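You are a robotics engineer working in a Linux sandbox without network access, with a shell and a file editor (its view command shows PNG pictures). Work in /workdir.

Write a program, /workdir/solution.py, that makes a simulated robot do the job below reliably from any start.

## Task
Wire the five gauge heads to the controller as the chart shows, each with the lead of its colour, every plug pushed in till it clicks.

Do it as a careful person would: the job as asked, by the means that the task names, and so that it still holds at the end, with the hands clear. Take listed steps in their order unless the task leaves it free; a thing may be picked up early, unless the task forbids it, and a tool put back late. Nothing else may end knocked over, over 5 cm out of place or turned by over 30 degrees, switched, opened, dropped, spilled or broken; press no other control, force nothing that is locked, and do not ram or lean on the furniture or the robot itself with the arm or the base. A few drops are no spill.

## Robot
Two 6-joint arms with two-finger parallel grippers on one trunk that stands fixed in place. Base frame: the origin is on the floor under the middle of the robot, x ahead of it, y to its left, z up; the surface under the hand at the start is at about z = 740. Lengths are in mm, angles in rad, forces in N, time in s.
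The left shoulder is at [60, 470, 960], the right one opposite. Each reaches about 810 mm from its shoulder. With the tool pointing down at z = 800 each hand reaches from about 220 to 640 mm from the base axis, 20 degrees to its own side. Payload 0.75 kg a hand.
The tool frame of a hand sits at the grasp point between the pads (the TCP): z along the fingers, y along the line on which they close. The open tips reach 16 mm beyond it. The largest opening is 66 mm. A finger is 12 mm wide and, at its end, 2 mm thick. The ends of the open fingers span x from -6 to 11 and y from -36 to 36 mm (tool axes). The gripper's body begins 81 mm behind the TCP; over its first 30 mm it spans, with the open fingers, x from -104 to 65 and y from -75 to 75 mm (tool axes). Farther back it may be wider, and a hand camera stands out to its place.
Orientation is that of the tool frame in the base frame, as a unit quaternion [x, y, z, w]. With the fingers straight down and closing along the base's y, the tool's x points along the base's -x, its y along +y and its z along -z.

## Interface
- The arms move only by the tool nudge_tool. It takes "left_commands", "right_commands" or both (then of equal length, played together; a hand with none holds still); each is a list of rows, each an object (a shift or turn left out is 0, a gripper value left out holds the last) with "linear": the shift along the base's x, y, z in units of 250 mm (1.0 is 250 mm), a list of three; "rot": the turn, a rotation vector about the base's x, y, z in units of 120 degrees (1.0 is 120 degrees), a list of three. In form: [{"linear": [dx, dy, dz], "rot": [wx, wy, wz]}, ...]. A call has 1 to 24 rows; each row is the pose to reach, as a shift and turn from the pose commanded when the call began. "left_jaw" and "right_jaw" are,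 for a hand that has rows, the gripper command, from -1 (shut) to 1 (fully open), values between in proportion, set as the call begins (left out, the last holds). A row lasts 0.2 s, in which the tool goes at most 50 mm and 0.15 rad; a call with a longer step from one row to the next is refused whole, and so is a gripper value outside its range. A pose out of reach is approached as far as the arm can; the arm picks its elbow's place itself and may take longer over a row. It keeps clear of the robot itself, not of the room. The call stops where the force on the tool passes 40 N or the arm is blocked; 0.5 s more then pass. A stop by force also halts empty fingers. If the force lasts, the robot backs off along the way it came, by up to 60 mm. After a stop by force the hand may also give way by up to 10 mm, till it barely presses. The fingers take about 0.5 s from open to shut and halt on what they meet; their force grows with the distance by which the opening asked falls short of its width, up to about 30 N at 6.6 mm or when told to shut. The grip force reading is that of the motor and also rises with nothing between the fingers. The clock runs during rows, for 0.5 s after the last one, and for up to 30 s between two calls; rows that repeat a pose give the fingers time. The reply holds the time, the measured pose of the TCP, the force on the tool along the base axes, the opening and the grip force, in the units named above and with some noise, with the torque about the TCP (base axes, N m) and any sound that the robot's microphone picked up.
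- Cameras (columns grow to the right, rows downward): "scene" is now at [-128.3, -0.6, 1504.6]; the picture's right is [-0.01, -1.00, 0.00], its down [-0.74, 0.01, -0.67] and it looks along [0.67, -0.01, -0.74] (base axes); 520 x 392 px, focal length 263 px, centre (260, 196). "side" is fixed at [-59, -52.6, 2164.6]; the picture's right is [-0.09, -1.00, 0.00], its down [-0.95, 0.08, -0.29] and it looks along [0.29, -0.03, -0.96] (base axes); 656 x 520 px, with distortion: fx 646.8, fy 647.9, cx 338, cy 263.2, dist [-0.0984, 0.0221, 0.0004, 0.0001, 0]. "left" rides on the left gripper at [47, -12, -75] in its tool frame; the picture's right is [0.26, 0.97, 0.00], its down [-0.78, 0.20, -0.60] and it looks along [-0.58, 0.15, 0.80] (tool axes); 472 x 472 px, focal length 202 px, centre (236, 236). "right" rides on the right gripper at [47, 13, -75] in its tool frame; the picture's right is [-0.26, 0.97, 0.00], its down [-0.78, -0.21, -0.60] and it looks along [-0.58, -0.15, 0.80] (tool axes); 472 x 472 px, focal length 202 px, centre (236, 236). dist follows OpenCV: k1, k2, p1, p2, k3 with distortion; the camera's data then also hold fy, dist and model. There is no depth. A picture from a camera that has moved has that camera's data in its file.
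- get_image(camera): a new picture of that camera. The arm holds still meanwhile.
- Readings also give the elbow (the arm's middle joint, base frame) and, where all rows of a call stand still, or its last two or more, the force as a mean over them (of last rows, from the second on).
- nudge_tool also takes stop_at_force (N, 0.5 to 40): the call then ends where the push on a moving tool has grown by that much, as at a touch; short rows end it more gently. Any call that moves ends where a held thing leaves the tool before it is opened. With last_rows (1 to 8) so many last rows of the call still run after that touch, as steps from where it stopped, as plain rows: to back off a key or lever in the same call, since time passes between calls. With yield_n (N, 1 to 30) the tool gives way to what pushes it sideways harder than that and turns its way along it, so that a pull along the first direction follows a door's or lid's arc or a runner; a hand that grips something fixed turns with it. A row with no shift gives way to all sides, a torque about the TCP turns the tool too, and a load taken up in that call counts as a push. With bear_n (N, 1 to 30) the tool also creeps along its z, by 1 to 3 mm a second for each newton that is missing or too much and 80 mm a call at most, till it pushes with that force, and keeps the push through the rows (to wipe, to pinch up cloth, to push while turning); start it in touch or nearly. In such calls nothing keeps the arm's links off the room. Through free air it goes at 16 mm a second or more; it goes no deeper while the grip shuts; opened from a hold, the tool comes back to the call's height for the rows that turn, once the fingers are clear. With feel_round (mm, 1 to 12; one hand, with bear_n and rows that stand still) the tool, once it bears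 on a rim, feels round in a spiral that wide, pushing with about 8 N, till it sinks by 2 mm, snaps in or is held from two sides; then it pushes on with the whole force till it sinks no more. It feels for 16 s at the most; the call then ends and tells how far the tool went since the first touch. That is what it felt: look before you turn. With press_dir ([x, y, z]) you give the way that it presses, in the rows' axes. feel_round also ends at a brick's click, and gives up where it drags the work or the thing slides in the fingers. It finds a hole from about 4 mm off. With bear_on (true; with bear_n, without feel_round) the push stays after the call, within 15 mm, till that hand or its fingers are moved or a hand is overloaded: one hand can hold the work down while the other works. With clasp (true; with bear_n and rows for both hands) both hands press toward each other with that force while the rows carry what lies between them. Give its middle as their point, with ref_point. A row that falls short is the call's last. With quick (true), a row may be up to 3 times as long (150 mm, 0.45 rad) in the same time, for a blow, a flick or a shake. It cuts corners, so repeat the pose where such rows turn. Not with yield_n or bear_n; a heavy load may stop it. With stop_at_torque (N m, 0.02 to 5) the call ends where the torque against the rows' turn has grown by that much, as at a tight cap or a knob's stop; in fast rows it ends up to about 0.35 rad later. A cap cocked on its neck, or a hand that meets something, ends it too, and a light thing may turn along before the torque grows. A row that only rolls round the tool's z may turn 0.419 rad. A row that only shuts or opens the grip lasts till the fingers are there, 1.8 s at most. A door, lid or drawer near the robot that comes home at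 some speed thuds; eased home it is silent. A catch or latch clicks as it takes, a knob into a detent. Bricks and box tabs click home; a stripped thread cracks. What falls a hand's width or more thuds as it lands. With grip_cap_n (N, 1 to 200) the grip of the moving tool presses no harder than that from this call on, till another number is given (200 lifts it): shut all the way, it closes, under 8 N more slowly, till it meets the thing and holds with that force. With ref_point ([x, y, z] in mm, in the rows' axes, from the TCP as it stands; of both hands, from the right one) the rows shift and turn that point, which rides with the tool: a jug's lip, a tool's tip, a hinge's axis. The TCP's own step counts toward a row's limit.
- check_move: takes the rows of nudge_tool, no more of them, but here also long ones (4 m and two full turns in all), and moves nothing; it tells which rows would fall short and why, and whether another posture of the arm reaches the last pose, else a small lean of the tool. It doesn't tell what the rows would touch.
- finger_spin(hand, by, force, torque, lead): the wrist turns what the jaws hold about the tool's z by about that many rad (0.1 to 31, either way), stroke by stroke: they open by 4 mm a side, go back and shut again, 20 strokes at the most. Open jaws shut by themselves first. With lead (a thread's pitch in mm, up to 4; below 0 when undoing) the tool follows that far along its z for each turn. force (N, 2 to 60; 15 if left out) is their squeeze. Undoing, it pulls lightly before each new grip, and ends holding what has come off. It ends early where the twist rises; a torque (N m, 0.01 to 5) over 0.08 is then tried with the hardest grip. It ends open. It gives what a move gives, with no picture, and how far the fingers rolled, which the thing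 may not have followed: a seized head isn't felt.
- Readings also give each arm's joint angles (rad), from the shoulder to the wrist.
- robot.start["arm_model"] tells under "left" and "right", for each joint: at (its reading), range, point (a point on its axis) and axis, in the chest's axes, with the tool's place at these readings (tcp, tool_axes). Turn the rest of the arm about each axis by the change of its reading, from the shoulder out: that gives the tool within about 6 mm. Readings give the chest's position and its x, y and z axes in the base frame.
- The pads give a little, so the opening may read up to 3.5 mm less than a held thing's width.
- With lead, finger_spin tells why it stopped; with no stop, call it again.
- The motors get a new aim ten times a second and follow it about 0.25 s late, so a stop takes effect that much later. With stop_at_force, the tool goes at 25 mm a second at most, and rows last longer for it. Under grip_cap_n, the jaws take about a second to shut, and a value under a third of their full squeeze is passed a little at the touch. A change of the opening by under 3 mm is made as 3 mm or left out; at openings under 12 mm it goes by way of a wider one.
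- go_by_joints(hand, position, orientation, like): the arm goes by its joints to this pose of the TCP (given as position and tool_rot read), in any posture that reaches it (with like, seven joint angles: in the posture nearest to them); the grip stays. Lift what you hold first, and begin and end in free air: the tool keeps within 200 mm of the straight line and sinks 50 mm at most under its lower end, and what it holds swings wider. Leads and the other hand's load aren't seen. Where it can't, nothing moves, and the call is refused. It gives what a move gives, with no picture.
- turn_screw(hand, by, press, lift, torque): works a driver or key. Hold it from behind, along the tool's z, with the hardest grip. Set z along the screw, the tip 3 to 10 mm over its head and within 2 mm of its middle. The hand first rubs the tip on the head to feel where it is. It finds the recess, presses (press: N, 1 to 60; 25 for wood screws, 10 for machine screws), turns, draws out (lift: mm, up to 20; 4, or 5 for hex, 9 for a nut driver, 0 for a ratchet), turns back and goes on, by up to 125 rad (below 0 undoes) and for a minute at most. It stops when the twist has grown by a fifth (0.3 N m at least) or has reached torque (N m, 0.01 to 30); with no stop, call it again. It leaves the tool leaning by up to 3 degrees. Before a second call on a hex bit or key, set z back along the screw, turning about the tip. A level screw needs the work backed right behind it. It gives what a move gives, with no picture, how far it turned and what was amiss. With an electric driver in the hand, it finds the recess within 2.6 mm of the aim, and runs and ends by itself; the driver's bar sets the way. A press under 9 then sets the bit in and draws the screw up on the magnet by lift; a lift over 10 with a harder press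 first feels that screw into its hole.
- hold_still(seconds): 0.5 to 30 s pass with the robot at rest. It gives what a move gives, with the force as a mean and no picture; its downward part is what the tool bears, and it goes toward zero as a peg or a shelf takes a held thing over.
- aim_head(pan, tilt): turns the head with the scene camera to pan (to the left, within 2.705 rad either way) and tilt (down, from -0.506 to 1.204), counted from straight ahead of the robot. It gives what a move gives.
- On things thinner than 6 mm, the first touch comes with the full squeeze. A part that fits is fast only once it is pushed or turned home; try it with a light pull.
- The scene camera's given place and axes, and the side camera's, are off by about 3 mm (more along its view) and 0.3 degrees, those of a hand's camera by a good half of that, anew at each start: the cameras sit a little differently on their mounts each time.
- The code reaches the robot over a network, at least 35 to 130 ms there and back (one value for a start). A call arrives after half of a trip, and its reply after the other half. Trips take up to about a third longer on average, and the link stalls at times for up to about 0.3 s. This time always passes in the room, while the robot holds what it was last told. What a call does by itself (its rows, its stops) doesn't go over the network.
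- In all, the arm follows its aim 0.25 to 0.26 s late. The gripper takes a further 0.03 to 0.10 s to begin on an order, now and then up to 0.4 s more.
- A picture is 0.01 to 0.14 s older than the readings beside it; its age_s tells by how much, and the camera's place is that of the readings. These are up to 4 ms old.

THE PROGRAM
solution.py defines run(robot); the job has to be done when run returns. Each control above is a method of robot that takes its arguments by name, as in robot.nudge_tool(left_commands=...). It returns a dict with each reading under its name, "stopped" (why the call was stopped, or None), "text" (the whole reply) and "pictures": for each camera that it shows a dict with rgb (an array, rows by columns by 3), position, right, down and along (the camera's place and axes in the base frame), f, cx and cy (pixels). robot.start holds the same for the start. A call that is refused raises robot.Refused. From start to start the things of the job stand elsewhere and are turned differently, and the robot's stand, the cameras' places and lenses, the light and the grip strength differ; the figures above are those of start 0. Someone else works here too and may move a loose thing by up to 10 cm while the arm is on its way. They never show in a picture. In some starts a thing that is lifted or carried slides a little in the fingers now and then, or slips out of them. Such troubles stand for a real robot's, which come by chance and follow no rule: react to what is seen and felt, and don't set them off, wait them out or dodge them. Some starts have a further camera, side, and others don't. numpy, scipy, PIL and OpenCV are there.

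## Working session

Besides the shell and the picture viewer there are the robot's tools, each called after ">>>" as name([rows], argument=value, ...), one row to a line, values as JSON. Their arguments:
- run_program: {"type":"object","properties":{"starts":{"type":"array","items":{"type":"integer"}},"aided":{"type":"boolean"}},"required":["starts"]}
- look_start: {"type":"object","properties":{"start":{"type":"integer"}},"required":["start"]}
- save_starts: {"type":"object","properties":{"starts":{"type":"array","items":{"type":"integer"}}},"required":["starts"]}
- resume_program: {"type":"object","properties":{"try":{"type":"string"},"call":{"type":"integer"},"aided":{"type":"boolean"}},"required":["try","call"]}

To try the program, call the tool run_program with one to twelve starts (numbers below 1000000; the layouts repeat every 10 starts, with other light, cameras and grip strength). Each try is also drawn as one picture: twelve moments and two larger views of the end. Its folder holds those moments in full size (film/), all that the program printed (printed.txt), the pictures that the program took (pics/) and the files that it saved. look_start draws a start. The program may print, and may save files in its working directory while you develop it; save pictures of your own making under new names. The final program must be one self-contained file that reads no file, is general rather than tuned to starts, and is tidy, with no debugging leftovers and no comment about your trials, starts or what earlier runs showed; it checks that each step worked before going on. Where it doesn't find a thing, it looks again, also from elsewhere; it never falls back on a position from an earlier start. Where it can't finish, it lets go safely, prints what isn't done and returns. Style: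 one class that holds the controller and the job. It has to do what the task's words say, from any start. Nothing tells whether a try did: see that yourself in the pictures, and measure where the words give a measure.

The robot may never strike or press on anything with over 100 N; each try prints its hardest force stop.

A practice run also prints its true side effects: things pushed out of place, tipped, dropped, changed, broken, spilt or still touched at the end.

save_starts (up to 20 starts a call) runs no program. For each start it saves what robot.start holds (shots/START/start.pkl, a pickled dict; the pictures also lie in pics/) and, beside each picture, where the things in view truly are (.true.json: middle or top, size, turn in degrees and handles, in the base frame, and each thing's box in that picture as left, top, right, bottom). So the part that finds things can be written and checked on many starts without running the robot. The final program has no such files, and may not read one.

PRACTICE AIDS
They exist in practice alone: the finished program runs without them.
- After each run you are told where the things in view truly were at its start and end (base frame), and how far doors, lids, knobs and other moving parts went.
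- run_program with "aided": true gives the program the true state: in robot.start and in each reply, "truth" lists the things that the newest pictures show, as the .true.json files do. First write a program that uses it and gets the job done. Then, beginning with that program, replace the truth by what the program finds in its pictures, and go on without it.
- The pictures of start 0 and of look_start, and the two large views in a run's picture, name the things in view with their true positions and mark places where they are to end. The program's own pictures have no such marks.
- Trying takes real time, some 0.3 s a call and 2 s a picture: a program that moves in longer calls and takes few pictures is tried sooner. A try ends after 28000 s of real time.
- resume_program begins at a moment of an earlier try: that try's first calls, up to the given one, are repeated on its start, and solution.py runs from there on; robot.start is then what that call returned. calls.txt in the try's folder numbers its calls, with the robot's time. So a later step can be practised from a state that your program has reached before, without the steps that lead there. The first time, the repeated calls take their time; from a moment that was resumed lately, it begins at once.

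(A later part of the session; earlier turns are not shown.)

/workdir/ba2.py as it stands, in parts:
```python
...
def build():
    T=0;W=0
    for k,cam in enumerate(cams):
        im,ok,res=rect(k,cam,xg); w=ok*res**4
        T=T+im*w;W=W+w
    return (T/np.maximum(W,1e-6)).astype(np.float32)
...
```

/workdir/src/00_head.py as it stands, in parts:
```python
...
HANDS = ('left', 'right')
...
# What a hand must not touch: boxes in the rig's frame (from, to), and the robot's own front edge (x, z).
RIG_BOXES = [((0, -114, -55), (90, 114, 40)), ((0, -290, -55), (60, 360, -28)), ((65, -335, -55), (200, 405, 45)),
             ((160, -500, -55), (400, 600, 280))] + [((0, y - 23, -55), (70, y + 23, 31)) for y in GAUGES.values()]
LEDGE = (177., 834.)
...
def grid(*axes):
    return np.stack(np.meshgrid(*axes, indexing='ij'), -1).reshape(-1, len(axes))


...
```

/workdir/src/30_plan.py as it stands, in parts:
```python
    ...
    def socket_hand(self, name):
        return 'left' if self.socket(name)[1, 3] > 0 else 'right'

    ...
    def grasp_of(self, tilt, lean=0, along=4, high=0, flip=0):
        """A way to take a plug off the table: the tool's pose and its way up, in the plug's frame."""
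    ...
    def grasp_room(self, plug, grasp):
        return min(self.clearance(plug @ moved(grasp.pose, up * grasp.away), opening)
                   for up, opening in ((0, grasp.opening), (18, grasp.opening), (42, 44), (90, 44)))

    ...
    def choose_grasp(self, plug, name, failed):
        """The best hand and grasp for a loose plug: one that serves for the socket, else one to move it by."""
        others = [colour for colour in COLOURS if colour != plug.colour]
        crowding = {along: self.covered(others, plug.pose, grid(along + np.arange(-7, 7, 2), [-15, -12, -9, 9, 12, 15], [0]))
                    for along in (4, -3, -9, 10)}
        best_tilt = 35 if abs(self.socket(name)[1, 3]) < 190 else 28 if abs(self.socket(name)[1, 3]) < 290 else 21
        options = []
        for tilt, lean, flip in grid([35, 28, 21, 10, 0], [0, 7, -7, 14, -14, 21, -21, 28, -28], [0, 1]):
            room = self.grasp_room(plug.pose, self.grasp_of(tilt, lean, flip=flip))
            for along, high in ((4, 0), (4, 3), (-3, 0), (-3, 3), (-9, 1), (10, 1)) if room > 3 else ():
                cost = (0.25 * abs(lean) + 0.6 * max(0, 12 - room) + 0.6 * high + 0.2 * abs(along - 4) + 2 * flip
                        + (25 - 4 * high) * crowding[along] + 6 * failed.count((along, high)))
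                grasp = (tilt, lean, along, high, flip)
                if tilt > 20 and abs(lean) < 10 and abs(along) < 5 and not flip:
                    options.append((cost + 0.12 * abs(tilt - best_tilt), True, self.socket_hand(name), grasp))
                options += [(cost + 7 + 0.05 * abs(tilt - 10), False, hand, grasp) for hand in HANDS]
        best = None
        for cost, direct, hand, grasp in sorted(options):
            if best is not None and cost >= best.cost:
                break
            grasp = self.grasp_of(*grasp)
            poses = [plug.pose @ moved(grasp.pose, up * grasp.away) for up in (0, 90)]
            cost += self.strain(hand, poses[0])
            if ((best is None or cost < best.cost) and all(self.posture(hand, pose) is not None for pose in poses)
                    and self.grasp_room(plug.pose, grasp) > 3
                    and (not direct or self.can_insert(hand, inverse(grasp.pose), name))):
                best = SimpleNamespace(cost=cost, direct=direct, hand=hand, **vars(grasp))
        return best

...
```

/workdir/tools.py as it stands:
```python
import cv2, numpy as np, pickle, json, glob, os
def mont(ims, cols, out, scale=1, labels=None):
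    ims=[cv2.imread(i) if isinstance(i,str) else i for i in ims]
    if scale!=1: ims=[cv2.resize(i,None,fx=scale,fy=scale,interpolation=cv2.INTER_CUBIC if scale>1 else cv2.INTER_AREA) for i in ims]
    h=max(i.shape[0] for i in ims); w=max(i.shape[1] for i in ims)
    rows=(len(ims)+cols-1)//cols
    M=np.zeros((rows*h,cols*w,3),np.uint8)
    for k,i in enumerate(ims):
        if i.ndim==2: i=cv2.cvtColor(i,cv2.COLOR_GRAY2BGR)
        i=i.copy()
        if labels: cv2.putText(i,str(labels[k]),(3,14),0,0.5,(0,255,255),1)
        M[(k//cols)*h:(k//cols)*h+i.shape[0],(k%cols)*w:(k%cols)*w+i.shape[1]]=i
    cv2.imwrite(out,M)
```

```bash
            for other in self.loose:
                other.fresh = False
            if held is None:
                self.failed[colour].append(grasp.kind)
                continue
            if self.can_insert(hand, held, name) and 14 < self.arms[hand].width < 15.8:
                held = self.insert(hand, colour, held, name)
            elif grasp.direct:
                self.failed[colour].append(grasp.kind)
            if held is None:
                self.seated[name] = colour
                self.loose.remove(plug)
                self.failed[colour].clear()
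            elif self.holding(hand):
                self.rise(hand)
                place = self.choose_place(hand, colour, held, name)
                plug.pose = plug.pose if place is None else place
                self.lay_down(hand, held, plug.pose)
            self.rise(hand)

    def run(self):
        self.learn_rig()
        chart = {'red': ('A', 'CH2'), 'blue': ('B', 'CH4'), 'yellow': ('C', 'CH1'), 'green': ('D', 'CH5'), 'white': ('E', 'CH3')}
        for hand in HANDS[::-1]:
            for place in LOOKOUTS[::-1]:
                self.look_over(hand, place)
        waiting = list(chart)
        while waiting:
            colour = max(waiting, key=lambda c: max([p.pose[0, 3] for p in self.loose if p.colour == c] + [0]))
            waiting.remove(colour)
            self.wire(colour, chart[colour])
        for hand in HANDS:
            self.park(hand)
E
cat > src/25_table.py <<'E'

    # ---------------------------------------------------------------- the table

    def open_table(self, view):
        """The mask of a picture's pixels that show the table, unhidden by fingers, rig or seated plugs."""
        free = view.free.copy()
        boxes = [apply(self.rig, grid(*box.T)) for box in self.obstacles()[np.arange(len(self.obstacles())) != 3]]
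        for corners in boxes + [grid([LEDGE[0] - 80, LEDGE[0]], [y, y + 200], [TABLE, LEDGE[1]]) for y in range(-700, 700, 200)]:
            if ((corners - view.pose[:3, 3]) @ view.pose[:3, 2]).min() > 10:
                cv2.fillConvexPoly(free, cv2.convexHull(project(view, corners).round().astype(np.int32)), 0)
        return free

    def map_table(self, view):
        """Note from a picture where the leads lie and where their loose plugs are."""
        free = self.open_table(view)
        points = grid(MAP_X, MAP_Y, [TABLE + 4]).reshape(len(MAP_X), len(MAP_Y), 3)
        pixels = project(view, points)
        shown = (sample(free, pixels) > 0) & (np.linalg.norm(points - view.pose[:3, 3], axis=2) < 430)
        whole = cv2.erode(shown.astype(np.uint8), np.ones((15, 15)))

        def in_view(pose):
            row, column = np.round((pose[:2, 3] - [MAP_X[0], MAP_Y[0]]) / CELL).astype(int)
            return 0 <= row < len(MAP_X) and 0 <= column < len(MAP_Y) and whole[row, column]

        self.loose = [plug for plug in self.loose if plug.fresh or not in_view(plug.pose)]
        for colour in COLOURS:
            like = self.likeness(view.rgb, colour)
            self.cover[colour][shown] = sample(like, pixels)[shown]
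            for plug in self.spot_plugs(view, colour, like, free, shown):
                twins = [other for other in self.loose
                         if other.colour == colour and np.linalg.norm(other.pose[:3, 3] - plug.pose[:3, 3]) < 22]
                if not any(other.fresh and other.score > plug.score for other in twins):
                    self.loose = [other for other in self.loose if all(other is not twin for twin in twins)] + [plug]

    def look_over(self, hand, place):
        if self.travel(hand, self.lookout(hand, place), 66):
            self.map_table(self.look(hand))

    def find_plugs(self, colour, count):
        """Look over the table, first where they last lay, till so many loose plugs of a colour have shown."""
        def fresh():
            return sorted([plug for plug in self.loose if plug.colour == colour and plug.fresh], key=lambda plug: -plug.score)

        def remoteness(lookout):
            middle = self.lookout(*lookout)[:2, 3] + [-85 if lookout[1][4] < -10 else -30, 0]
            return min([np.linalg.norm((plug.pose[:2, 3] - middle) * [2, 1]) for plug in self.loose
                        if plug.colour == colour and not plug.fresh] + [1000 + np.linalg.norm(self.tool(lookout[0])[:2, 3] - middle)])

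        for places in (LOOKOUTS, SPARE_LOOKOUTS):
            untried = [(hand, place) for hand in HANDS for place in places]
            while untried and len(fresh()) < count:
                lookout = min(untried, key=remoteness)
                untried.remove(lookout)
                self.look_over(*lookout)
        found = fresh()[:count]
        self.loose = [plug for plug in self.loose if plug.colour != colour] + found
        return found
E
python - <<'E'
p='/workdir/src/00_head.py'; s=open(p).read()
s=s.replace("# The left hand's places","""# The joints' stiffness in N mm to the rad, and where to aim beside a socket's middle (y, z), try after try.
STIFFNESS = 1000. * np.array([220, 220, 340, 600, 600, 600])
OFFSETS = [(0, .5), (0, .5), (0, 1.8), (1.3, .5), (-1.3, .5), (0, -1)]
# The left hand's places""")
open(p,'w').write(s)
p='/workdir/src/10_arm.py'; s=open(p).read()
s=s.replace("        self.seated = {}\n","        self.seated = {}\n        self.failed = {colour: [] for colour in COLOURS}\n")
open(p,'w').write(s)
E
cat > dev.py <<'E'
import pickle, time, traceback
np.set_printoptions(precision=2, suppress=True, linewidth=200)
def show(p):
    return f"{np.round(p[:3,3],1)} {np.round(Rotation.from_matrix(p[:3,:3]).as_euler('ZYX',degrees=True),1)}"
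def hshow(held):
    g=inverse(held); return f"tip {np.round(apply(g,[0,0,16.5]),1)} tilt {np.degrees(np.arctan2(g[0,2],-g[2,2])):.1f} yaxis {g[:3,1].round(2)}"
class Dev(Wiring):
    USE_TRUTH=False
    def __init__(s, robot):
        s.f=open('log.txt','w'); s.views=[]; s.calls=[]; s.n=0; s.truth=robot.start.get('truth'); s.t0=time.time(); s.watch=None
        super().__init__(robot)
    def say(s,*a):
        print(f"[{s.n} t{s.reply['clock']:.0f} r{time.time()-s.t0:.0f}]",*a,file=s.f); s.f.flush()
    def call(s,control,**k):
        super().call(control,**k); s.n+=1
        s.calls.append((s.n,control,k,{a:b for a,b in s.reply.items() if a not in('pictures','truth','text')},{h:s.arms[h].joints.copy() for h in HANDS}))
        if s.reply['stopped']: s.say('STOP',s.reply['stopped'])
        if 'reach' in s.reply['text']: s.say('REACH',[l for l in s.reply['text'].split('\n') if 'reach' in l])
        if s.reply.get('heard'): s.say('HEARD',s.reply['heard'])
        if s.watch:
            h,held,sock=s.watch; a=s.arms[h]; s.say('    tip',s.tip_error(h,held,sock),'F',s.reply[h+'_wrist_force'],'lag',((a.aim-a.joints)*1000).round(0))
    def look(s,cam):
        if cam in HANDS: s.wait()
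        r=s.robot.get_image(camera=cam); s.n+=1; s.truth=r.get('truth')
        v=s.view_of(cam,r['pictures'][cam]); v.n=s.n; v.truth=s.truth; v.seated=dict(s.seated); v.rig=s.rig; v.errors=s.errors.copy(); v.width=s.arms[cam].width if cam in HANDS else 0; s.views.append(v); return v
    def sight_rig(s,view,least=4):
        before=inverse(s.rig)@view.pose
        r=super().sight_rig(view,least)
        if r is None: s.say('rig NOT seen',view.camera)
        else:
            g=gap(before,view.front.pose); s.say('rig',view.camera,'n',view.front.count,'jump',g[:3],np.degrees(g[3:]),'misfit %.1f'%s.sightings[-1].misfit,'loc-glob',(r[:3,3]-s.rig[:3,3]))
        return r
    def learn_rig(s):
        super().learn_rig(); e=s.errors; s.say('RIG',e[:4],'sag',np.degrees(e[4:8]))
        for h in HANDS:
            a=e[s.arms[h].errors]; s.say(h,np.degrees(a[:6]),a[6:9],np.degrees(a[9:12]),a[12:])
    def tplugs(s,col):
        return [(frame(np.array(t['centre'],float),turn('z',t['yaw']+90))@frame([-2.6,0,0]),t) for t in s.truth or [] if t['name']==col+' gauge plug']
    def map_table(s,view):
        view.kind='survey'; t=time.time(); super().map_table(view)
        s.say('survey',view.camera,view.tool[:3,3].round(),'%.1fs'%(time.time()-t),' '.join(f"{p.colour[0]}({p.pose[0,3]:.0f},{p.pose[1,3]:.0f},{heading(p.pose):.0f}|{p.score:.2f})" for p in s.loose if p.fresh))
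    def spot_plugs(s,view,colour,like,free,shown):
        if not s.USE_TRUTH: return super().spot_plugs(view,colour,like,free,shown)
        out=[]
        for p,t in s.tplugs(colour):
            r,c=np.round((p[:2,3]-[MAP_X[0],MAP_Y[0]])/CELL).astype(int)
            if p[2,3]<785 and 5<r<len(MAP_X)-6 and shown[r-3:r+4,c-3:c+4].all():
                p[2,3]=747; out.append(SimpleNamespace(colour=colour,pose=p,score=1.,fresh=True))
        return out
    def next_plug(s,colour,sockets):
        r=super().next_plug(colour,sockets)
        if r is None: s.say('PLAN none',colour)
        else:
            p,name,g=r; s.say('PLAN',colour,name,show(p.pose),g.hand,'direct' if g.direct else 'move','tilt',g.tilt,'lean',g.lean,g.kind,'flip',g.pose[1,1]<0,'cost %.1f room %.1f'%(g.cost,s.grasp_room(p.pose,g)))
        return r
    def examine(s,view,plug):
        view.kind='close'; view.colour=plug.colour; view.expected=plug.pose.copy(); r=super().examine(view,plug); f=view.fit
        tr=sorted(s.tplugs(plug.colour),key=lambda a:np.linalg.norm(a[0][:3,3]-plug.pose[:3,3]))[:1]
        s.say('close',None if f is None else 'q%.2f '%f.quality+show(f.pose),'truth',[(p[:3,3].round(1),t['yaw']+90,t['tilt'],t['foot_top_z']) for p,t in tr]); return r
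    def fit_held(s,view,colour,held):
        view.kind='held'; view.colour=colour; view.expected=view.tool@held; r=super().fit_held(view,colour,held); f=view.fit
        s.say('held',None if f is None else 'q%.2f '%f.quality+hshow(inverse(view.tool)@f.pose),'w',s.arms[view.camera].width); return r
    def grip(s,h,opening):
        r=super().grip(h,opening); s.say('grip',h,opening,'->',r,'at',s.tool(h)[:3,3].round(1),'F',s.reply[h+'_wrist_force']); return r
    def choose_place(s,*a):
        t=time.time(); r=super().choose_place(*a); s.say('PLACE',None if r is None else show(r),'%.1fs'%(time.time()-t)); return r
    def push_home(s,h,held,sock,off):
        s.say('push',off); s.watch=(h,held,sock)
        try: r=super().push_home(h,held,sock,off)
        finally: s.watch=None
        s.say('CLICKED' if r else 'MISSED'); return r
    def wire(s,*a):
        super().wire(*a); s.say('SEATED',s.seated); s.look('scene'); s.save()
    def travel(s,h,pose,*a,**k):
        r=super().travel(h,pose,*a,**k)
        if not r: s.say('TRAVEL FAILED',h,show(pose),s.posture(h,pose,.1))
        return r
    def go(s,h,pose,*a,**k):
        r=super().go(h,pose,*a,**k)
        if not r: s.say('GO FAILED',h,show(pose))
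        return r
    def save(s):
        V=[SimpleNamespace(**{k:x for k,x in vars(v).items() if k not in('free','fingers','rgb')}) for v in s.views]
        pickle.dump(dict(views=V,calls=s.calls,errors=s.errors,sightings=s.sightings,arms=s.arms,rig=s.rig),open('dump.pkl','wb'))
def run(robot):
    w=Dev(robot); w.USE_TRUTH=bool(robot.start.get('truth')) and not hasattr(Wiring,'spot_plugs')
    try: w.run()
    except Exception: w.say(traceback.format_exc()); print('ERR')
    w.say('END',w.seated); print('seated',len(w.seated),'clock',w.reply['clock']); w.save()
E
python build.py dev.py; cat > t21.py <<'E'
from tools import *
from core import *
import time
np.set_printoptions(precision=2,suppress=True,linewidth=200)
class R: pass
RY=[-110,-55,-60,-160,-58,-58,-12,-111,-58,45]
chart = {'red': ('A', 'CH2'), 'blue': ('B', 'CH4'), 'yellow': ('C', 'CH1'), 'green': ('D', 'CH5'), 'white': ('E', 'CH3')}
for s in range(10):
    r=R(); r.start=pickle.load(open(f'shots/{s}/start.pkl','rb')); w=Wiring(r); w.rig=frame([516,RY[s],795])
    T={}
    for c in('side','scene','left','right'):
        t=json.load(open(f'shots/{s}/pics/000_{c}.true.json')); t=t if isinstance(t,list) else t.get('things',t.get('truth'))
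        for a in t:
            if 'plug' in a['name']: T[a['name'].split()[0],tuple(a['centre'])]=a['yaw']
    if s==0:
        for h in HANDS:
            print([w.posture(h,w.lookout(h,p)) is not None for p in LOOKOUTS+SPARE_LOOKOUTS])
    for col in COLOURS:
        P=sorted([SimpleNamespace(colour=col,pose=frame([c[0],c[1],747],turn('z',y+90))@frame([-2.6,0,0])) for (k,c),y in T.items() if k==col],key=lambda p:heading(p.pose))
        for p,name in zip(P,sorted(chart[col],key=SOCKETS.get)):
            t=time.time(); g=w.choose_grasp(p,name,[]); t=time.time()-t
            print(s,col[0],name,p.pose[:2,3].round(),round(heading(p.pose)),end=' ')
            if g is None: print('NONE'); continue
            print(g.hand[0],'D' if g.direct else 'm',g.tilt,g.lean,g.kind,int(g.pose[1,1]<0),'c%.1f r%.0f %.1fs'%(g.cost,w.grasp_room(p.pose,g),t),end=' ')
            if not g.direct:
                w.arms[g.hand].joints=w.posture(g.hand,p.pose@moved(g.pose,80*g.away)); t=time.time()
                pl=w.choose_place(g.hand,col,inverse(w.grasp_of(g.tilt,flip=int(g.pose[1,1]<0)).pose),name)
                print('->',None if pl is None else (pl[:2,3],round(heading(pl))),'%.1fs'%(time.time()-t),end='')
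            print()
E
python t21.py
```

```text
[True, True, True, True, True, True, True, True, True, True, True, True, True, True, True, True]
[True, True, True, True, True, True, True, True, True, True, True, True, True, True, True, True]
0 r CH2 [ 448. -498.] -80 r D 35 0 (4, 0) 0 c0.0 r37 0.1s 
0 r A [351.  41.] 100 l D 21 0 (4, 0) 0 c3.4 r81 0.1s 
0 b CH4 [ 254. -417.] -87 r D 35 -7 (4, 0) 0 c5.5 r6 0.1s 
0 b B [224. 129.] 93 l m 10 14 (4, 0) 0 c10.5 r12 0.1s -> (array([310., 140.]), 60) 0.3s
0 y CH1 [ 237. -248.] -136 r D 35 7 (4, 0) 0 c1.8 r19 0.1s 
0 y C [ 527. -439.] -83 r m 35 0 (4, 0) 1 c10.5 r12 0.1s -> (array([ 380., -120.]), -60) 0.2s
0 g D [ 456. -292.] -86 r D 21 7 (4, 0) 0 c3.7 r10 0.1s 
0 g CH5 [452. 254.] 95 l m 0 0 (4, 0) 0 c7.5 r22 0.1s -> (array([380., 120.]), 60) 0.2s
0 w E [ 288. -251.] -90 r D 21 0 (4, 0) 0 c0.0 r35 0.1s 
0 w CH3 [287. 296.] 90 l m 10 0 (4, 0) 0 c7.0 r34 0.1s -> (array([310., 140.]), 60) 0.2s
1 r CH2 [ 434. -424.] -81 r D 35 0 (4, 0) 0 c0.0 r27 0.1s 
1 r A [351. 115.] 103 l D 28 0 (4, 0) 0 c0.0 r77 0.1s 
1 b CH4 [ 332. -446.] -82 r D 35 0 (4, 0) 0 c0.0 r69 0.1s 
1 b B [306.  95.] 75 l D 35 0 (4, 0) 0 c0.0 r36 0.1s 
1 y CH1 [ 535. -412.] -81 r m 21 0 (4, 0) 1 c9.6 r18 0.1s -> (array([ 380., -120.]), -60) 0.2s
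1 y C [445. 128.] 99 l D 21 -7 (4, 0) 0 c8.3 r5 0.1s 
1 g D [ 357. -277.] -91 r D 28 0 (4, 0) 0 c0.0 r82 0.1s 
1 g CH5 [411. 259.] 100 l m 10 0 (4, 0) 0 c7.0 r24 0.1s -> (array([340., 140.]), 60) 0.2s
1 w E [ 310. -204.] -88 r D 21 0 (4, 0) 0 c0.0 r55 0.1s 
1 w CH3 [216. 331.] 100 l m 0 14 (4, 0) 0 c11.0 r13 0.1s -> (array([310., 140.]), 60) 0.2s
2 r CH2 [ 351. -408.] -88 r D 35 0 (4, 0) 0 c0.0 r92 0.1s 
2 r A [343. 136.] 91 l D 28 0 (4, 0) 0 c0.0 r90 0.1s 
2 b CH4 [ 245. -371.] -86 r m 10 -14 (4, 0) 0 c10.5 r18 0.1s -> (array([ 310., -380.]), -60) 0.3s
2 b B [205. 175.] 94 l m 10 21 (4, 0) 0 c12.2 r14 0.1s -> (array([310., 180.]), 60) 0.3s
2 y CH1 [ 475. -390.] -85 r m 10 0 (4, 0) 0 c7.0 r17 0.1s -> (array([ 340., -140.]), -60) 0.2s
2 y C [429. 155.] 95 l D 28 -7 (4, 0) 0 c2.6 r15 0.1s 
2 g D [ 370. -290.] -85 r D 28 0 (4, 0) 0 c0.0 r73 0.1s 
2 g CH5 [352. 254.] 94 l m 10 0 (4, 0) 0 c7.0 r86 0.1s -> (array([340., 140.]), 60) 0.2s
2 w E [ 291. -409.] -90 r D 21 0 (4, 0) 0 c0.0 r38 0.1s 
2 w CH3 [289. 138.] 90 r D 35 0 (4, 0) 0 c0.0 r36 0.1s 
3 r CH2 [ 436. -547.] -96 r D 35 0 (4, 0) 0 c0.0 r41 0.1s 
3 r A [492.  -3.] 84 r m 10 -21 (4, 0) 0 c14.5 r10 0.1s -> (array([380.,  20.]), 30) 0.2s
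3 b CH4 [ 276. -459.] -87 r D 28 0 (4, 0) 0 c0.0 r20 0.1s 
3 b B [245.  87.] 93 l D 35 7 (4, 0) 0 c6.7 r4 0.1s 
3 y CH1 [ 416. -436.] -94 r D 35 0 (4, 0) 0 c0.0 r20 0.1s 
3 y C [456. 109.] 86 l D 21 -7 (4, 0) 0 c8.8 r5 0.1s 
3 g D [ 393. -358.] -83 r D 21 0 (4, 0) 0 c0.0 r50 0.1s 
3 g CH5 [326. 185.] 97 l m 10 0 (4, 0) 0 c7.0 r72 0.1s -> (array([330., 140.]), 60) 0.2s
3 w E [ 290. -314.] -94 r D 21 0 (4, 0) 0 c0.0 r38 0.1s 
3 w CH3 [405. 214.] 85 l m 10 0 (4, 0) 0 c7.0 r38 0.1s -> (array([380., 120.]), 60) 0.2s
4 r CH2 [ 331. -253.] -91 r D 35 0 (4, 0) 0 c0.0 r79 0.1s 
4 r A [345. 294.] 89 l D 28 0 (4, 0) 0 c0.0 r91 0.1s 
4 b CH4 [ 231. -392.] -87 r m 10 -14 (4, 0) 0 c10.5 r13 0.1s -> (array([ 310., -400.]), -60) 0.3s
4 b B [282. 142.] 79 l D 35 0 (4, 0) 0 c0.0 r15 0.1s 
4 y CH1 [ 367. -403.] -96 r m 10 0 (4, 0) 0 c7.0 r91 0.1s -> (array([ 340., -140.]), -60) 0.2s
4 y C [395. 141.] 95 l D 28 0 (4, 0) 0 c0.8 r40 0.1s 
4 g D [ 474. -241.] -83 r D 21 7 (4, 0) 0 c2.9 r11 0.1s 
4 g CH5 [408. 302.] 96 l m 10 0 (4, 0) 0 c7.0 r29 0.1s -> (array([340., 140.]), 60) 0.2s
4 w E [ 265. -236.] -94 r D 21 0 (4, 0) 0 c0.0 r13 0.1s 
4 w CH3 [245. 302.] 89 l m 10 14 (4, 0) 0 c10.5 r19 0.1s -> (array([310., 140.]), 60) 0.2s
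5 r CH2 [ 374. -375.] -89 r D 35 0 (4, 0) 0 c0.0 r67 0.1s 
5 r A [357. 172.] 92 l D 28 0 (4, 0) 0 c0.0 r81 0.1s 
5 b CH4 [ 290. -359.] -85 r D 35 0 (4, 0) 0 c0.0 r30 0.1s 
5 b B [263. 184.] 93 l D 35 0 (4, 0) 0 c0.2 r12 0.1s 
5 y CH1 [ 490. -228.] -88 r m 10 21 (4, 0) 0 c12.5 r12 0.1s -> (array([ 380., -120.]), -60) 0.2s
5 y C [467. 318.] 92 l m 0 0 (4, 0) 0 c7.5 r17 0.1s -> (array([420., 320.]), 60) 0.3s
5 g D [ 396. -250.] -92 r D 28 0 (4, 0) 0 c0.0 r42 0.1s 
5 g CH5 [414. 295.] 87 l m 10 0 (4, 0) 0 c7.0 r28 0.1s -> (array([340., 140.]), 60) 0.2s
5 w E [ 267. -265.] -118 r D 21 0 (4, 0) 0 c0.0 r26 0.1s 
5 w CH3 [345. 267.] 78 l m 10 0 (4, 0) 0 c7.0 r87 0.1s -> (array([340., 140.]), 60) 0.2s
6 r CH2 [ 350. -161.] -89 l D 35 7 (4, 0) 0 c3.7 r84 0.1s 
6 r A [337. 386.] 91 l D 21 0 (4, 0) 0 c0.0 r84 0.1s 
6 b CH4 [ 253. -325.] -86 r D 21 -7 (4, 0) 0 c6.7 r7 0.1s 
6 b B [222. 220.] 90 l m 0 14 (4, 0) 0 c11.0 r14 0.1s -> (array([310., 220.]), 60) 0.3s
6 y CH1 [ 486. -371.] -85 r m 10 0 (4, 0) 0 c7.0 r19 0.1s -> (array([ 380., -120.]), -60) 0.2s
6 y C [437. 174.] 96 l D 28 -7 (4, 0) 0 c4.5 r9 0.1s 
6 g D [ 407. -299.] -95 r D 35 0 (4, 0) 0 c0.0 r26 0.1s 
6 g CH5 [496. 232.] 93 l m 0 -21 (4, 0) 0 c16.7 r5 0.1s -> (array([380., 120.]), 60) 0.2s
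6 w E [ 214. -263.] -80 r m 0 -14 (4, 0) 0 c11.0 r12 0.1s -> (array([ 310., -260.]), -60) 0.4s
6 w CH3 [264. 269.] 82 l m 10 7 (4, 0) 0 c8.8 r18 0.1s -> (array([310., 140.]), 60) 0.2s
7 r CH2 [ 359. -413.] -86 r D 35 0 (4, 0) 0 c0.0 r84 0.1s 
7 r A [309. 132.] 104 l D 28 0 (4, 0) 0 c0.0 r62 0.1s 
7 b CH4 [ 253. -237.] -88 r D 35 -7 (4, 0) 0 c5.5 r6 0.1s 
7 b B [361. 295.] 80 l D 35 0 (4, 0) 0 c0.0 r90 0.1s 
7 y CH1 [ 530. -393.] -79 NONE
7 y C [393. 137.] 108 l D 28 0 (4, 0) 0 c1.3 r32 0.1s 
7 g D [ 405. -286.] -94 r D 28 0 (4, 0) 0 c0.0 r30 0.1s 
7 g CH5 [441. 258.] 91 l m 0 0 (4, 0) 0 c7.5 r23 0.1s -> (array([380., 120.]), 60) 0.2s
7 w E [ 320. -280.] -92 r D 21 0 (4, 0) 0 c0.0 r67 0.1s 
7 w CH3 [271. 251.] 82 l m 10 0 (4, 0) 0 c7.0 r14 0.1s -> (array([310., 140.]), 60) 0.2s
8 r CH2 [ 337. -323.] -104 r D 35 0 (4, 0) 0 c0.0 r87 0.1s 
8 r A [470. 203.] 89 l D 28 -7 (4, 0) 0 c6.2 r5 0.1s 
8 b CH4 [ 254. -348.] -85 r D 21 -7 (4, 0) 0 c6.5 r7 0.1s 
8 b B [306. 191.] 84 l D 35 0 (4, 0) 0 c0.0 r45 0.1s 
8 y CH1 [ 426. -221.] -96 r m 10 0 (4, 0) 0 c7.0 r13 0.1s -> (array([ 380., -120.]), -60) 0.2s
8 y C [420. 322.] 90 l D 35 0 (4, 0) 0 c0.0 r20 0.1s 
8 g D [ 356. -219.] -91 r D 28 0 (4, 0) 0 c0.0 r83 0.1s 
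8 g CH5 [354. 329.] 90 l m 10 0 (4, 0) 0 c7.0 r89 0.1s -> (array([340., 140.]), 60) 0.2s
8 w E [ 291. -322.] -95 r D 21 0 (4, 0) 0 c0.0 r39 0.1s 
8 w CH3 [267. 215.] 85 l m 10 0 (4, 0) 0 c7.4 r11 0.1s -> (array([310., 140.]), 60) 0.2s
9 r CH2 [ 338. -113.] -91 l D 35 0 (4, 0) 0 c0.0 r86 0.1s 
9 r A [345. 434.] 87 l D 21 0 (4, 0) 0 c0.0 r89 0.1s 
9 b CH4 [ 225. -229.] -88 r m 10 -14 (4, 0) 0 c10.9 r11 0.1s -> (array([ 310., -140.]), -60) 0.2s
9 b B [207. 318.] 92 l m 10 21 (4, 0) 0 c12.2 r16 0.1s -> (array([310., 320.]), 60) 0.3s
9 y CH1 [ 487. -170.] -86 r m 10 21 (4, 0) 0 c12.2 r15 0.1s -> (array([ 420., -100.]), -60) 0.2s
9 y C [451. 375.] 94 l D 28 -7 (4, 0) 0 c6.7 r4 0.1s 
9 g D [ 369. -199.] -89 r D 35 0 (4, 0) 0 c0.0 r72 0.1s 
9 g CH5 [357. 347.] 91 l m 10 0 (4, 0) 0 c7.0 r83 0.1s -> (array([340., 140.]), 60) 0.2s
9 w E [ 288. -127.] -84 r D 28 0 (4, 0) 0 c0.0 r28 0.1s 
9 w CH3 [230. 417.] 96 l m 10 14 (4, 0) 0 c10.5 r13 0.1s -> (array([310., 420.]), 60) 0.3s
```

```bash
cd /workdir; python - <<'E'
from tools import *
ims=[]
for s,c in((7,'right'),(17,'right'),(0,'right'),(1,'right'),(6,'side'),(5,'side')):
    im=cv2.imread(f'shots/{s}/pics/000_{c}.png'); im=(255*(im/255.)**.7).astype(np.uint8)
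    if c=='side': im=cv2.resize(im[:260,200:520],None,fx=1.8,fy=1.8,interpolation=cv2.INTER_CUBIC)
    else: im=im[::-1,::-1]
    ims.append(im)
mont(ims,3,'tmp/a.png')
E
```

```text
(no output)
```

View /workdir/tmp/a.png

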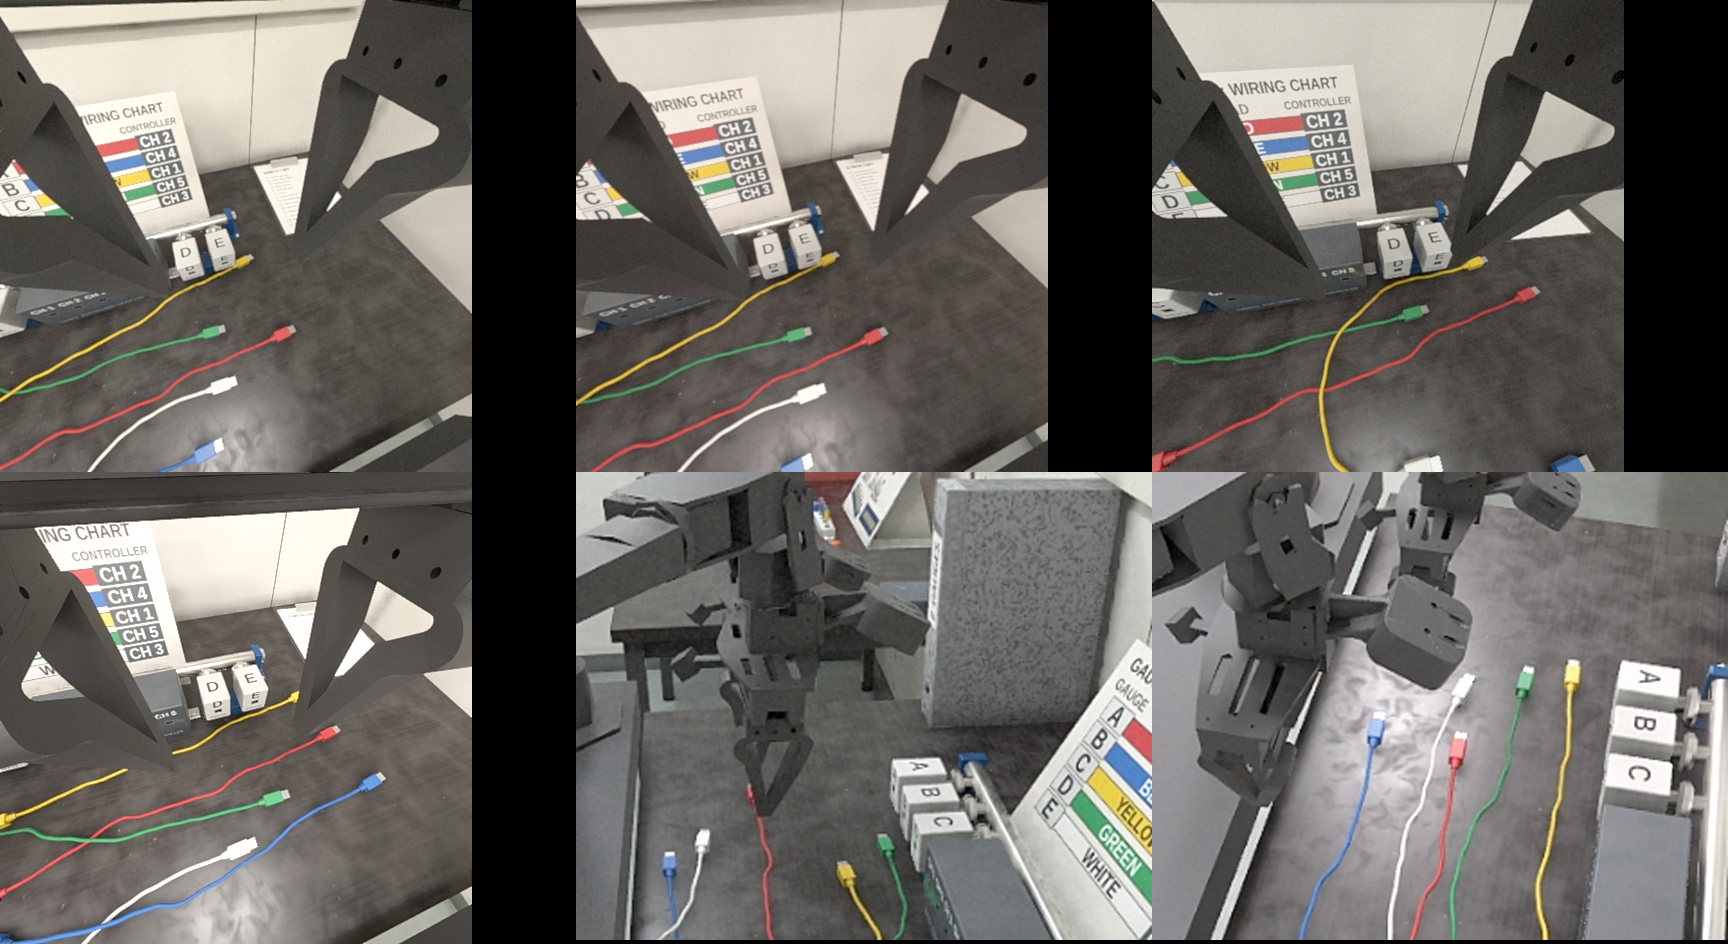

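```bash
cd /workdir; python - <<'E'
p='src/00_head.py'; s=open(p).read()
s=s.replace("((0, -290, -55), (60, 360, -28))","((24, -275, -55), (80, 345, -28))")
s=s.replace("((0, y - 23, -55), (70, y + 23, 31))","((0, y - 23, -25), (70, y + 23, 31))")
open(p,'w').write(s)
p='src/30_plan.py'; s=open(p).read()
old=s[s.index("        for tilt, lean, flip in grid("):s.index("        best = None\n        for cost, direct")]
new='''        for tilt, lean, flip, along in grid([35, 28, 21, 10, 0], [0, 7, -7, 14, -14, 21, -21, 28, -28], [0, 1], [*crowding]):
            room = self.grasp_room(plug.pose, self.grasp_of(tilt, lean, along, 0, flip))
            for high in (0, 3) if room > 3 else ():
                cost = (0.25 * abs(lean) + 0.8 * max(0, 12 - room) + 0.6 * high + 0.2 * abs(along - 4) + 2 * flip
                        + (25 - 4 * high) * crowding[along] + 6 * failed.count((along, high)))
                grasp = (tilt, lean, along, high, flip)
                if tilt > 20 and abs(lean) < 10 and abs(along) < 5 and not flip:
                    options.append((cost + 0.12 * abs(tilt - best_tilt), True, self.socket_hand(name), grasp))
                options += [(cost + 7 + 0.05 * abs(tilt - 10), False, hand, grasp) for hand in HANDS]
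'''
s=s.replace(old,new)
s=s.replace("""                    and self.grasp_room(plug.pose, grasp) > 3
""","")
open(p,'w').write(s)
E
python build.py dev.py; python t21.py | grep -E "NONE|^7 y|^0 y|^1 y"
```

```text
0 y CH1 [ 237. -248.] -136 r D 35 7 (np.int64(4), 0) 0 c1.8 r19 0.4s 
0 y C [ 527. -439.] -83 r m 35 0 (np.int64(4), 0) 1 c10.6 r12 0.3s -> (array([ 380., -120.]), -60) 0.2s
1 y CH1 [ 535. -412.] -81 r m 21 0 (np.int64(4), 0) 1 c9.6 r18 0.3s -> (array([ 380., -120.]), -60) 0.2s
1 y C [445. 128.] 99 l m 10 -7 (np.int64(4), 0) 0 c8.8 r12 0.3s -> (array([420., 120.]), 60) 0.3s
7 y CH1 [ 530. -393.] -79 r m 10 -21 (np.int64(10), 0) 1 c17.6 r9 0.3s -> (array([ 420., -420.]), -60) 0.3s
7 y C [393. 137.] 108 l D 28 0 (np.int64(4), 0) 0 c1.3 r32 0.3s 
```

>>> run_program(starts=[2,6,9,3], aided=true)

```text
start 2: the program ran to its end; ended at 158 s after 151 calls; force stops 1, the hardest at 40 N; side effects: none; picture: runs/012_start2/film.png
truly, at the start (base frame, mm): red gauge lead middle [342.0, -136.0, 744.0]; red gauge plug middle [343.0, 139.0, 747.0], turned 1.0 degrees; red gauge plug middle [351.0, -411.0, 747.0], turned -178.0 degrees; blue gauge lead middle [225.0, -98.0, 743.0]; blue gauge plug middle [205.0, 178.0, 747.0], turned 4.0 degrees; blue gauge plug middle [245.0, -374.0, 747.0], turned -176.0 degrees; yellow gauge lead middle [452.0, -117.0, 743.0]; yellow gauge plug middle [429.0, 158.0, 747.0], turned 5.0 degrees; yellow gauge plug middle [475.0, -393.0, 747.0], turned -175.0 degrees; green gauge lead middle [358.0, -18.0, 744.0]; green gauge plug middle [352.0, 257.0, 747.0], turned 4.0 degrees; green gauge plug middle [370.0, -293.0, 747.0], turned -175.0 degrees; white gauge lead middle [290.0, -135.0, 743.0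]; white gauge plug middle [289.0, 141.0, 747.0], turned 0.0 degrees; white gauge plug middle [291.0, -412.0, 747.0], turned -180.0 degrees
truly, at the end (base frame, mm): red gauge lead middle [342.0, -136.0, 744.0]; red gauge plug middle [343.0, 139.0, 747.0], turned 1.0 degrees; red gauge plug middle [351.0, -411.0, 747.0], turned -178.0 degrees; blue gauge lead middle [225.0, -98.0, 743.0]; blue gauge plug middle [205.0, 178.0, 747.0], turned 4.0 degrees; blue gauge plug middle [245.0, -374.0, 747.0], turned -176.0 degrees; yellow gauge lead middle [413.0, -89.0, 754.0]; yellow gauge plug middle [503.0, 110.0, 795.0], turned -90.0 degrees; yellow gauge plug middle [471.0, -348.0, 747.0], turned -162.0 degrees; green gauge lead middle [358.0, -18.0, 744.0]; green gauge plug middle [352.0, 257.0, 747.0], turned 4.0 degrees; green gauge plug middle [370.0, -293.0, 747.0], turned -175.0 degrees; white gauge lead middle [290.0, -135.0, 743.0]; white gauge plug middle [289.0, 141.0, 747.0], turned 0.0 degrees; white gauge plug middle [291.0, -412.0, 747.0], turned -180.0 degrees; wiring chart middle [735.0, -91.0, 873.0], turned -87.0 degrees
ERR
seated 1 clock 157.6

start 6: the program ran to its end; ended at 618 s after 508 calls; force stops 1, the hardest at 40 N; side effects: none; picture: runs/012_start6/film.png
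truly, at the start (base frame, mm): red gauge lead middle [343.0, 113.0, 743.0]; red gauge plug middle [337.0, 389.0, 747.0], turned 1.0 degrees; red gauge plug middle [350.0, -164.0, 747.0], turned -179.0 degrees; blue gauge lead middle [236.0, -52.0, 743.0]; blue gauge plug middle [222.0, 223.0, 747.0], turned 0.0 degrees; blue gauge plug middle [253.0, -328.0, 747.0], turned -176.0 degrees; yellow gauge lead middle [464.0, -98.0, 743.0]; yellow gauge plug middle [437.0, 177.0, 747.0], turned 6.0 degrees; yellow gauge plug middle [486.0, -374.0, 747.0], turned -175.0 degrees; green gauge lead middle [449.0, -32.0, 743.0]; green gauge plug middle [496.0, 235.0, 747.0], turned 3.0 degrees; green gauge plug middle [407.0, -302.0, 747.0], turned 175.0 degrees; white gauge lead middle [213.0, 5.0, 743.0]; white gauge plug middle [264.0, 272.0, 747.0], turned -8.0 degrees; white gauge plug middle [214.0, -266.0, 747.0], turned -170.0 degrees
truly, at the end (base frame, mm): red gauge lead middle [346.0, 152.0, 760.0]; red gauge plug middle [340.0, 402.0, 747.0], turned 0.0 degrees; red gauge plug middle [503.0, 32.0, 795.0], turned -90.0 degrees; blue gauge lead middle [236.0, -52.0, 743.0]; blue gauge plug middle [222.0, 223.0, 747.0], turned 0.0 degrees; blue gauge plug middle [253.0, -328.0, 747.0], turned -176.0 degrees; yellow gauge lead middle [400.0, 73.0, 774.0]; yellow gauge plug middle [502.0, 160.0, 795.0], turned -90.0 degrees; yellow gauge plug middle [460.0, -24.0, 747.0], turned 63.0 degrees; green gauge lead middle [404.0, -74.0, 783.0]; green gauge plug middle [502.0, -94.0, 795.0], turned -90.0 degrees; green gauge plug middle [502.0, -180.0, 795.0], turned -90.0 degrees; white gauge lead middle [213.0, 5.0, 743.0]; white gauge plug middle [264.0, 272.0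, 747.0], turned -8.0 degrees; white gauge plug middle [214.0, -266.0, 747.0], turned -170.0 degrees; wiring chart middle [755.0, 40.0, 873.0], turned -85.0 degrees
ERR
seated 4 clock 618.3

start 9: the program ran to its end; ended at 137 s after 130 calls; force stops 1, the hardest at 40 N; side effects: none; picture: runs/012_start9/film.png
truly, at the start (base frame, mm): red gauge lead middle [341.0, 160.0, 743.0]; red gauge plug middle [345.0, 437.0, 747.0], turned -3.0 degrees; red gauge plug middle [338.0, -116.0, 747.0], turned 179.0 degrees; blue gauge lead middle [216.0, 44.0, 743.0]; blue gauge plug middle [207.0, 321.0, 747.0], turned 2.0 degrees; blue gauge plug middle [225.0, -232.0, 747.0], turned -178.0 degrees; yellow gauge lead middle [469.0, 102.0, 743.0]; yellow gauge plug middle [451.0, 378.0, 747.0], turned 4.0 degrees; yellow gauge plug middle [487.0, -173.0, 747.0], turned -176.0 degrees; green gauge lead middle [363.0, 74.0, 743.0]; green gauge plug middle [357.0, 350.0, 747.0], turned 1.0 degrees; green gauge plug middle [369.0, -202.0, 747.0], turned -179.0 degrees; white gauge lead middle [259.0, 145.0, 743.0]; white gauge plug middle [230.0, 420.0, 747.0], turned 6.0 degrees; white gauge plug middle [288.0, -130.0, 747.0], turned -174.0 degrees
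truly, at the end (base frame, mm): red gauge lead middle [341.0, 160.0, 743.0]; red gauge plug middle [345.0, 437.0, 747.0], turned -3.0 degrees; red gauge plug middle [338.0, -116.0, 747.0], turned 179.0 degrees; blue gauge lead middle [216.0, 44.0, 743.0]; blue gauge plug middle [207.0, 321.0, 747.0], turned 2.0 degrees; blue gauge plug middle [225.0, -232.0, 747.0], turned -178.0 degrees; yellow gauge lead middle [415.0, 42.0, 754.0]; yellow gauge plug middle [502.0, 210.0, 795.0], turned -89.0 degrees; yellow gauge plug middle [502.0, -195.0, 747.0], turned -165.0 degrees; green gauge lead middle [363.0, 74.0, 743.0]; green gauge plug middle [357.0, 350.0, 747.0], turned 1.0 degrees; green gauge plug middle [369.0, -202.0, 747.0], turned -179.0 degrees; white gauge lead middle [259.0, 145.0, 743.0]; white gauge plug middle [230.0, 420.0, 747.0], turned 6.0 degrees; white gauge plug middle [288.0, -130.0, 747.0], turned -174.0 degrees; wiring chart middle [755.0, 83.0, 873.0], turned -95.0 degrees
ERR
seated 1 clock 137.4

start 3: the program ran to its end; ended at 756 s after 690 calls; force stops 3, the hardest at 40 N; side effects: none; picture: runs/012_start3/film.png
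truly, at the start (base frame, mm): red gauge lead middle [464.0, -275.0, 743.0]; red gauge plug middle [492.0, 0.0, 747.0], turned -6.0 degrees; red gauge plug middle [436.0, -550.0, 747.0], turned 174.0 degrees; blue gauge lead middle [261.0, -186.0, 743.0]; blue gauge plug middle [245.0, 90.0, 747.0], turned 3.0 degrees; blue gauge plug middle [276.0, -462.0, 747.0], turned -177.0 degrees; yellow gauge lead middle [436.0, -164.0, 743.0]; yellow gauge plug middle [456.0, 112.0, 747.0], turned -4.0 degrees; yellow gauge plug middle [416.0, -439.0, 747.0], turned 176.0 degrees; green gauge lead middle [359.0, -87.0, 743.0]; green gauge plug middle [326.0, 188.0, 747.0], turned 7.0 degrees; green gauge plug middle [393.0, -361.0, 747.0], turned -173.0 degrees; white gauge lead middle [339.0, -48.0, 744.0]; white gauge plug middle [405.0, 217.0, 747.0], turned -5.0 degrees; white gauge plug middle [290.0, -317.0, 747.0], turned 176.0 degrees
truly, at the end (base frame, mm): red gauge lead middle [371.0, 6.0, 765.0]; red gauge plug middle [502.0, 149.0, 795.0], turned -88.0 degrees; red gauge plug middle [502.0, -118.0, 795.0], turned -90.0 degrees; blue gauge lead middle [371.0, -64.0, 771.0]; blue gauge plug middle [502.0, 80.0, 796.0], turned -89.0 degrees; blue gauge plug middle [502.0, -202.0, 795.0], turned -90.0 degrees; yellow gauge lead middle [360.0, -35.0, 765.0]; yellow gauge plug middle [502.0, 10.0, 795.0], turned -90.0 degrees; yellow gauge plug middle [502.0, -76.0, 795.0], turned -90.0 degrees; green gauge lead middle [370.0, -243.0, 766.0]; green gauge plug middle [502.0, -244.0, 795.0], turned -90.0 degrees; green gauge plug middle [502.0, -330.0, 795.0], turned -90.0 degrees; white gauge lead middle [367.0, -281.0, 765.0]; white gauge plug middle [502.0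, -160.0, 795.0], turned -90.0 degrees; white gauge plug middle [503.0, -400.0, 795.0], turned -90.0 degrees; box file middle [756.0, 470.0, 920.0], turned -90.0 degrees
seated 10 clock 756.4
```

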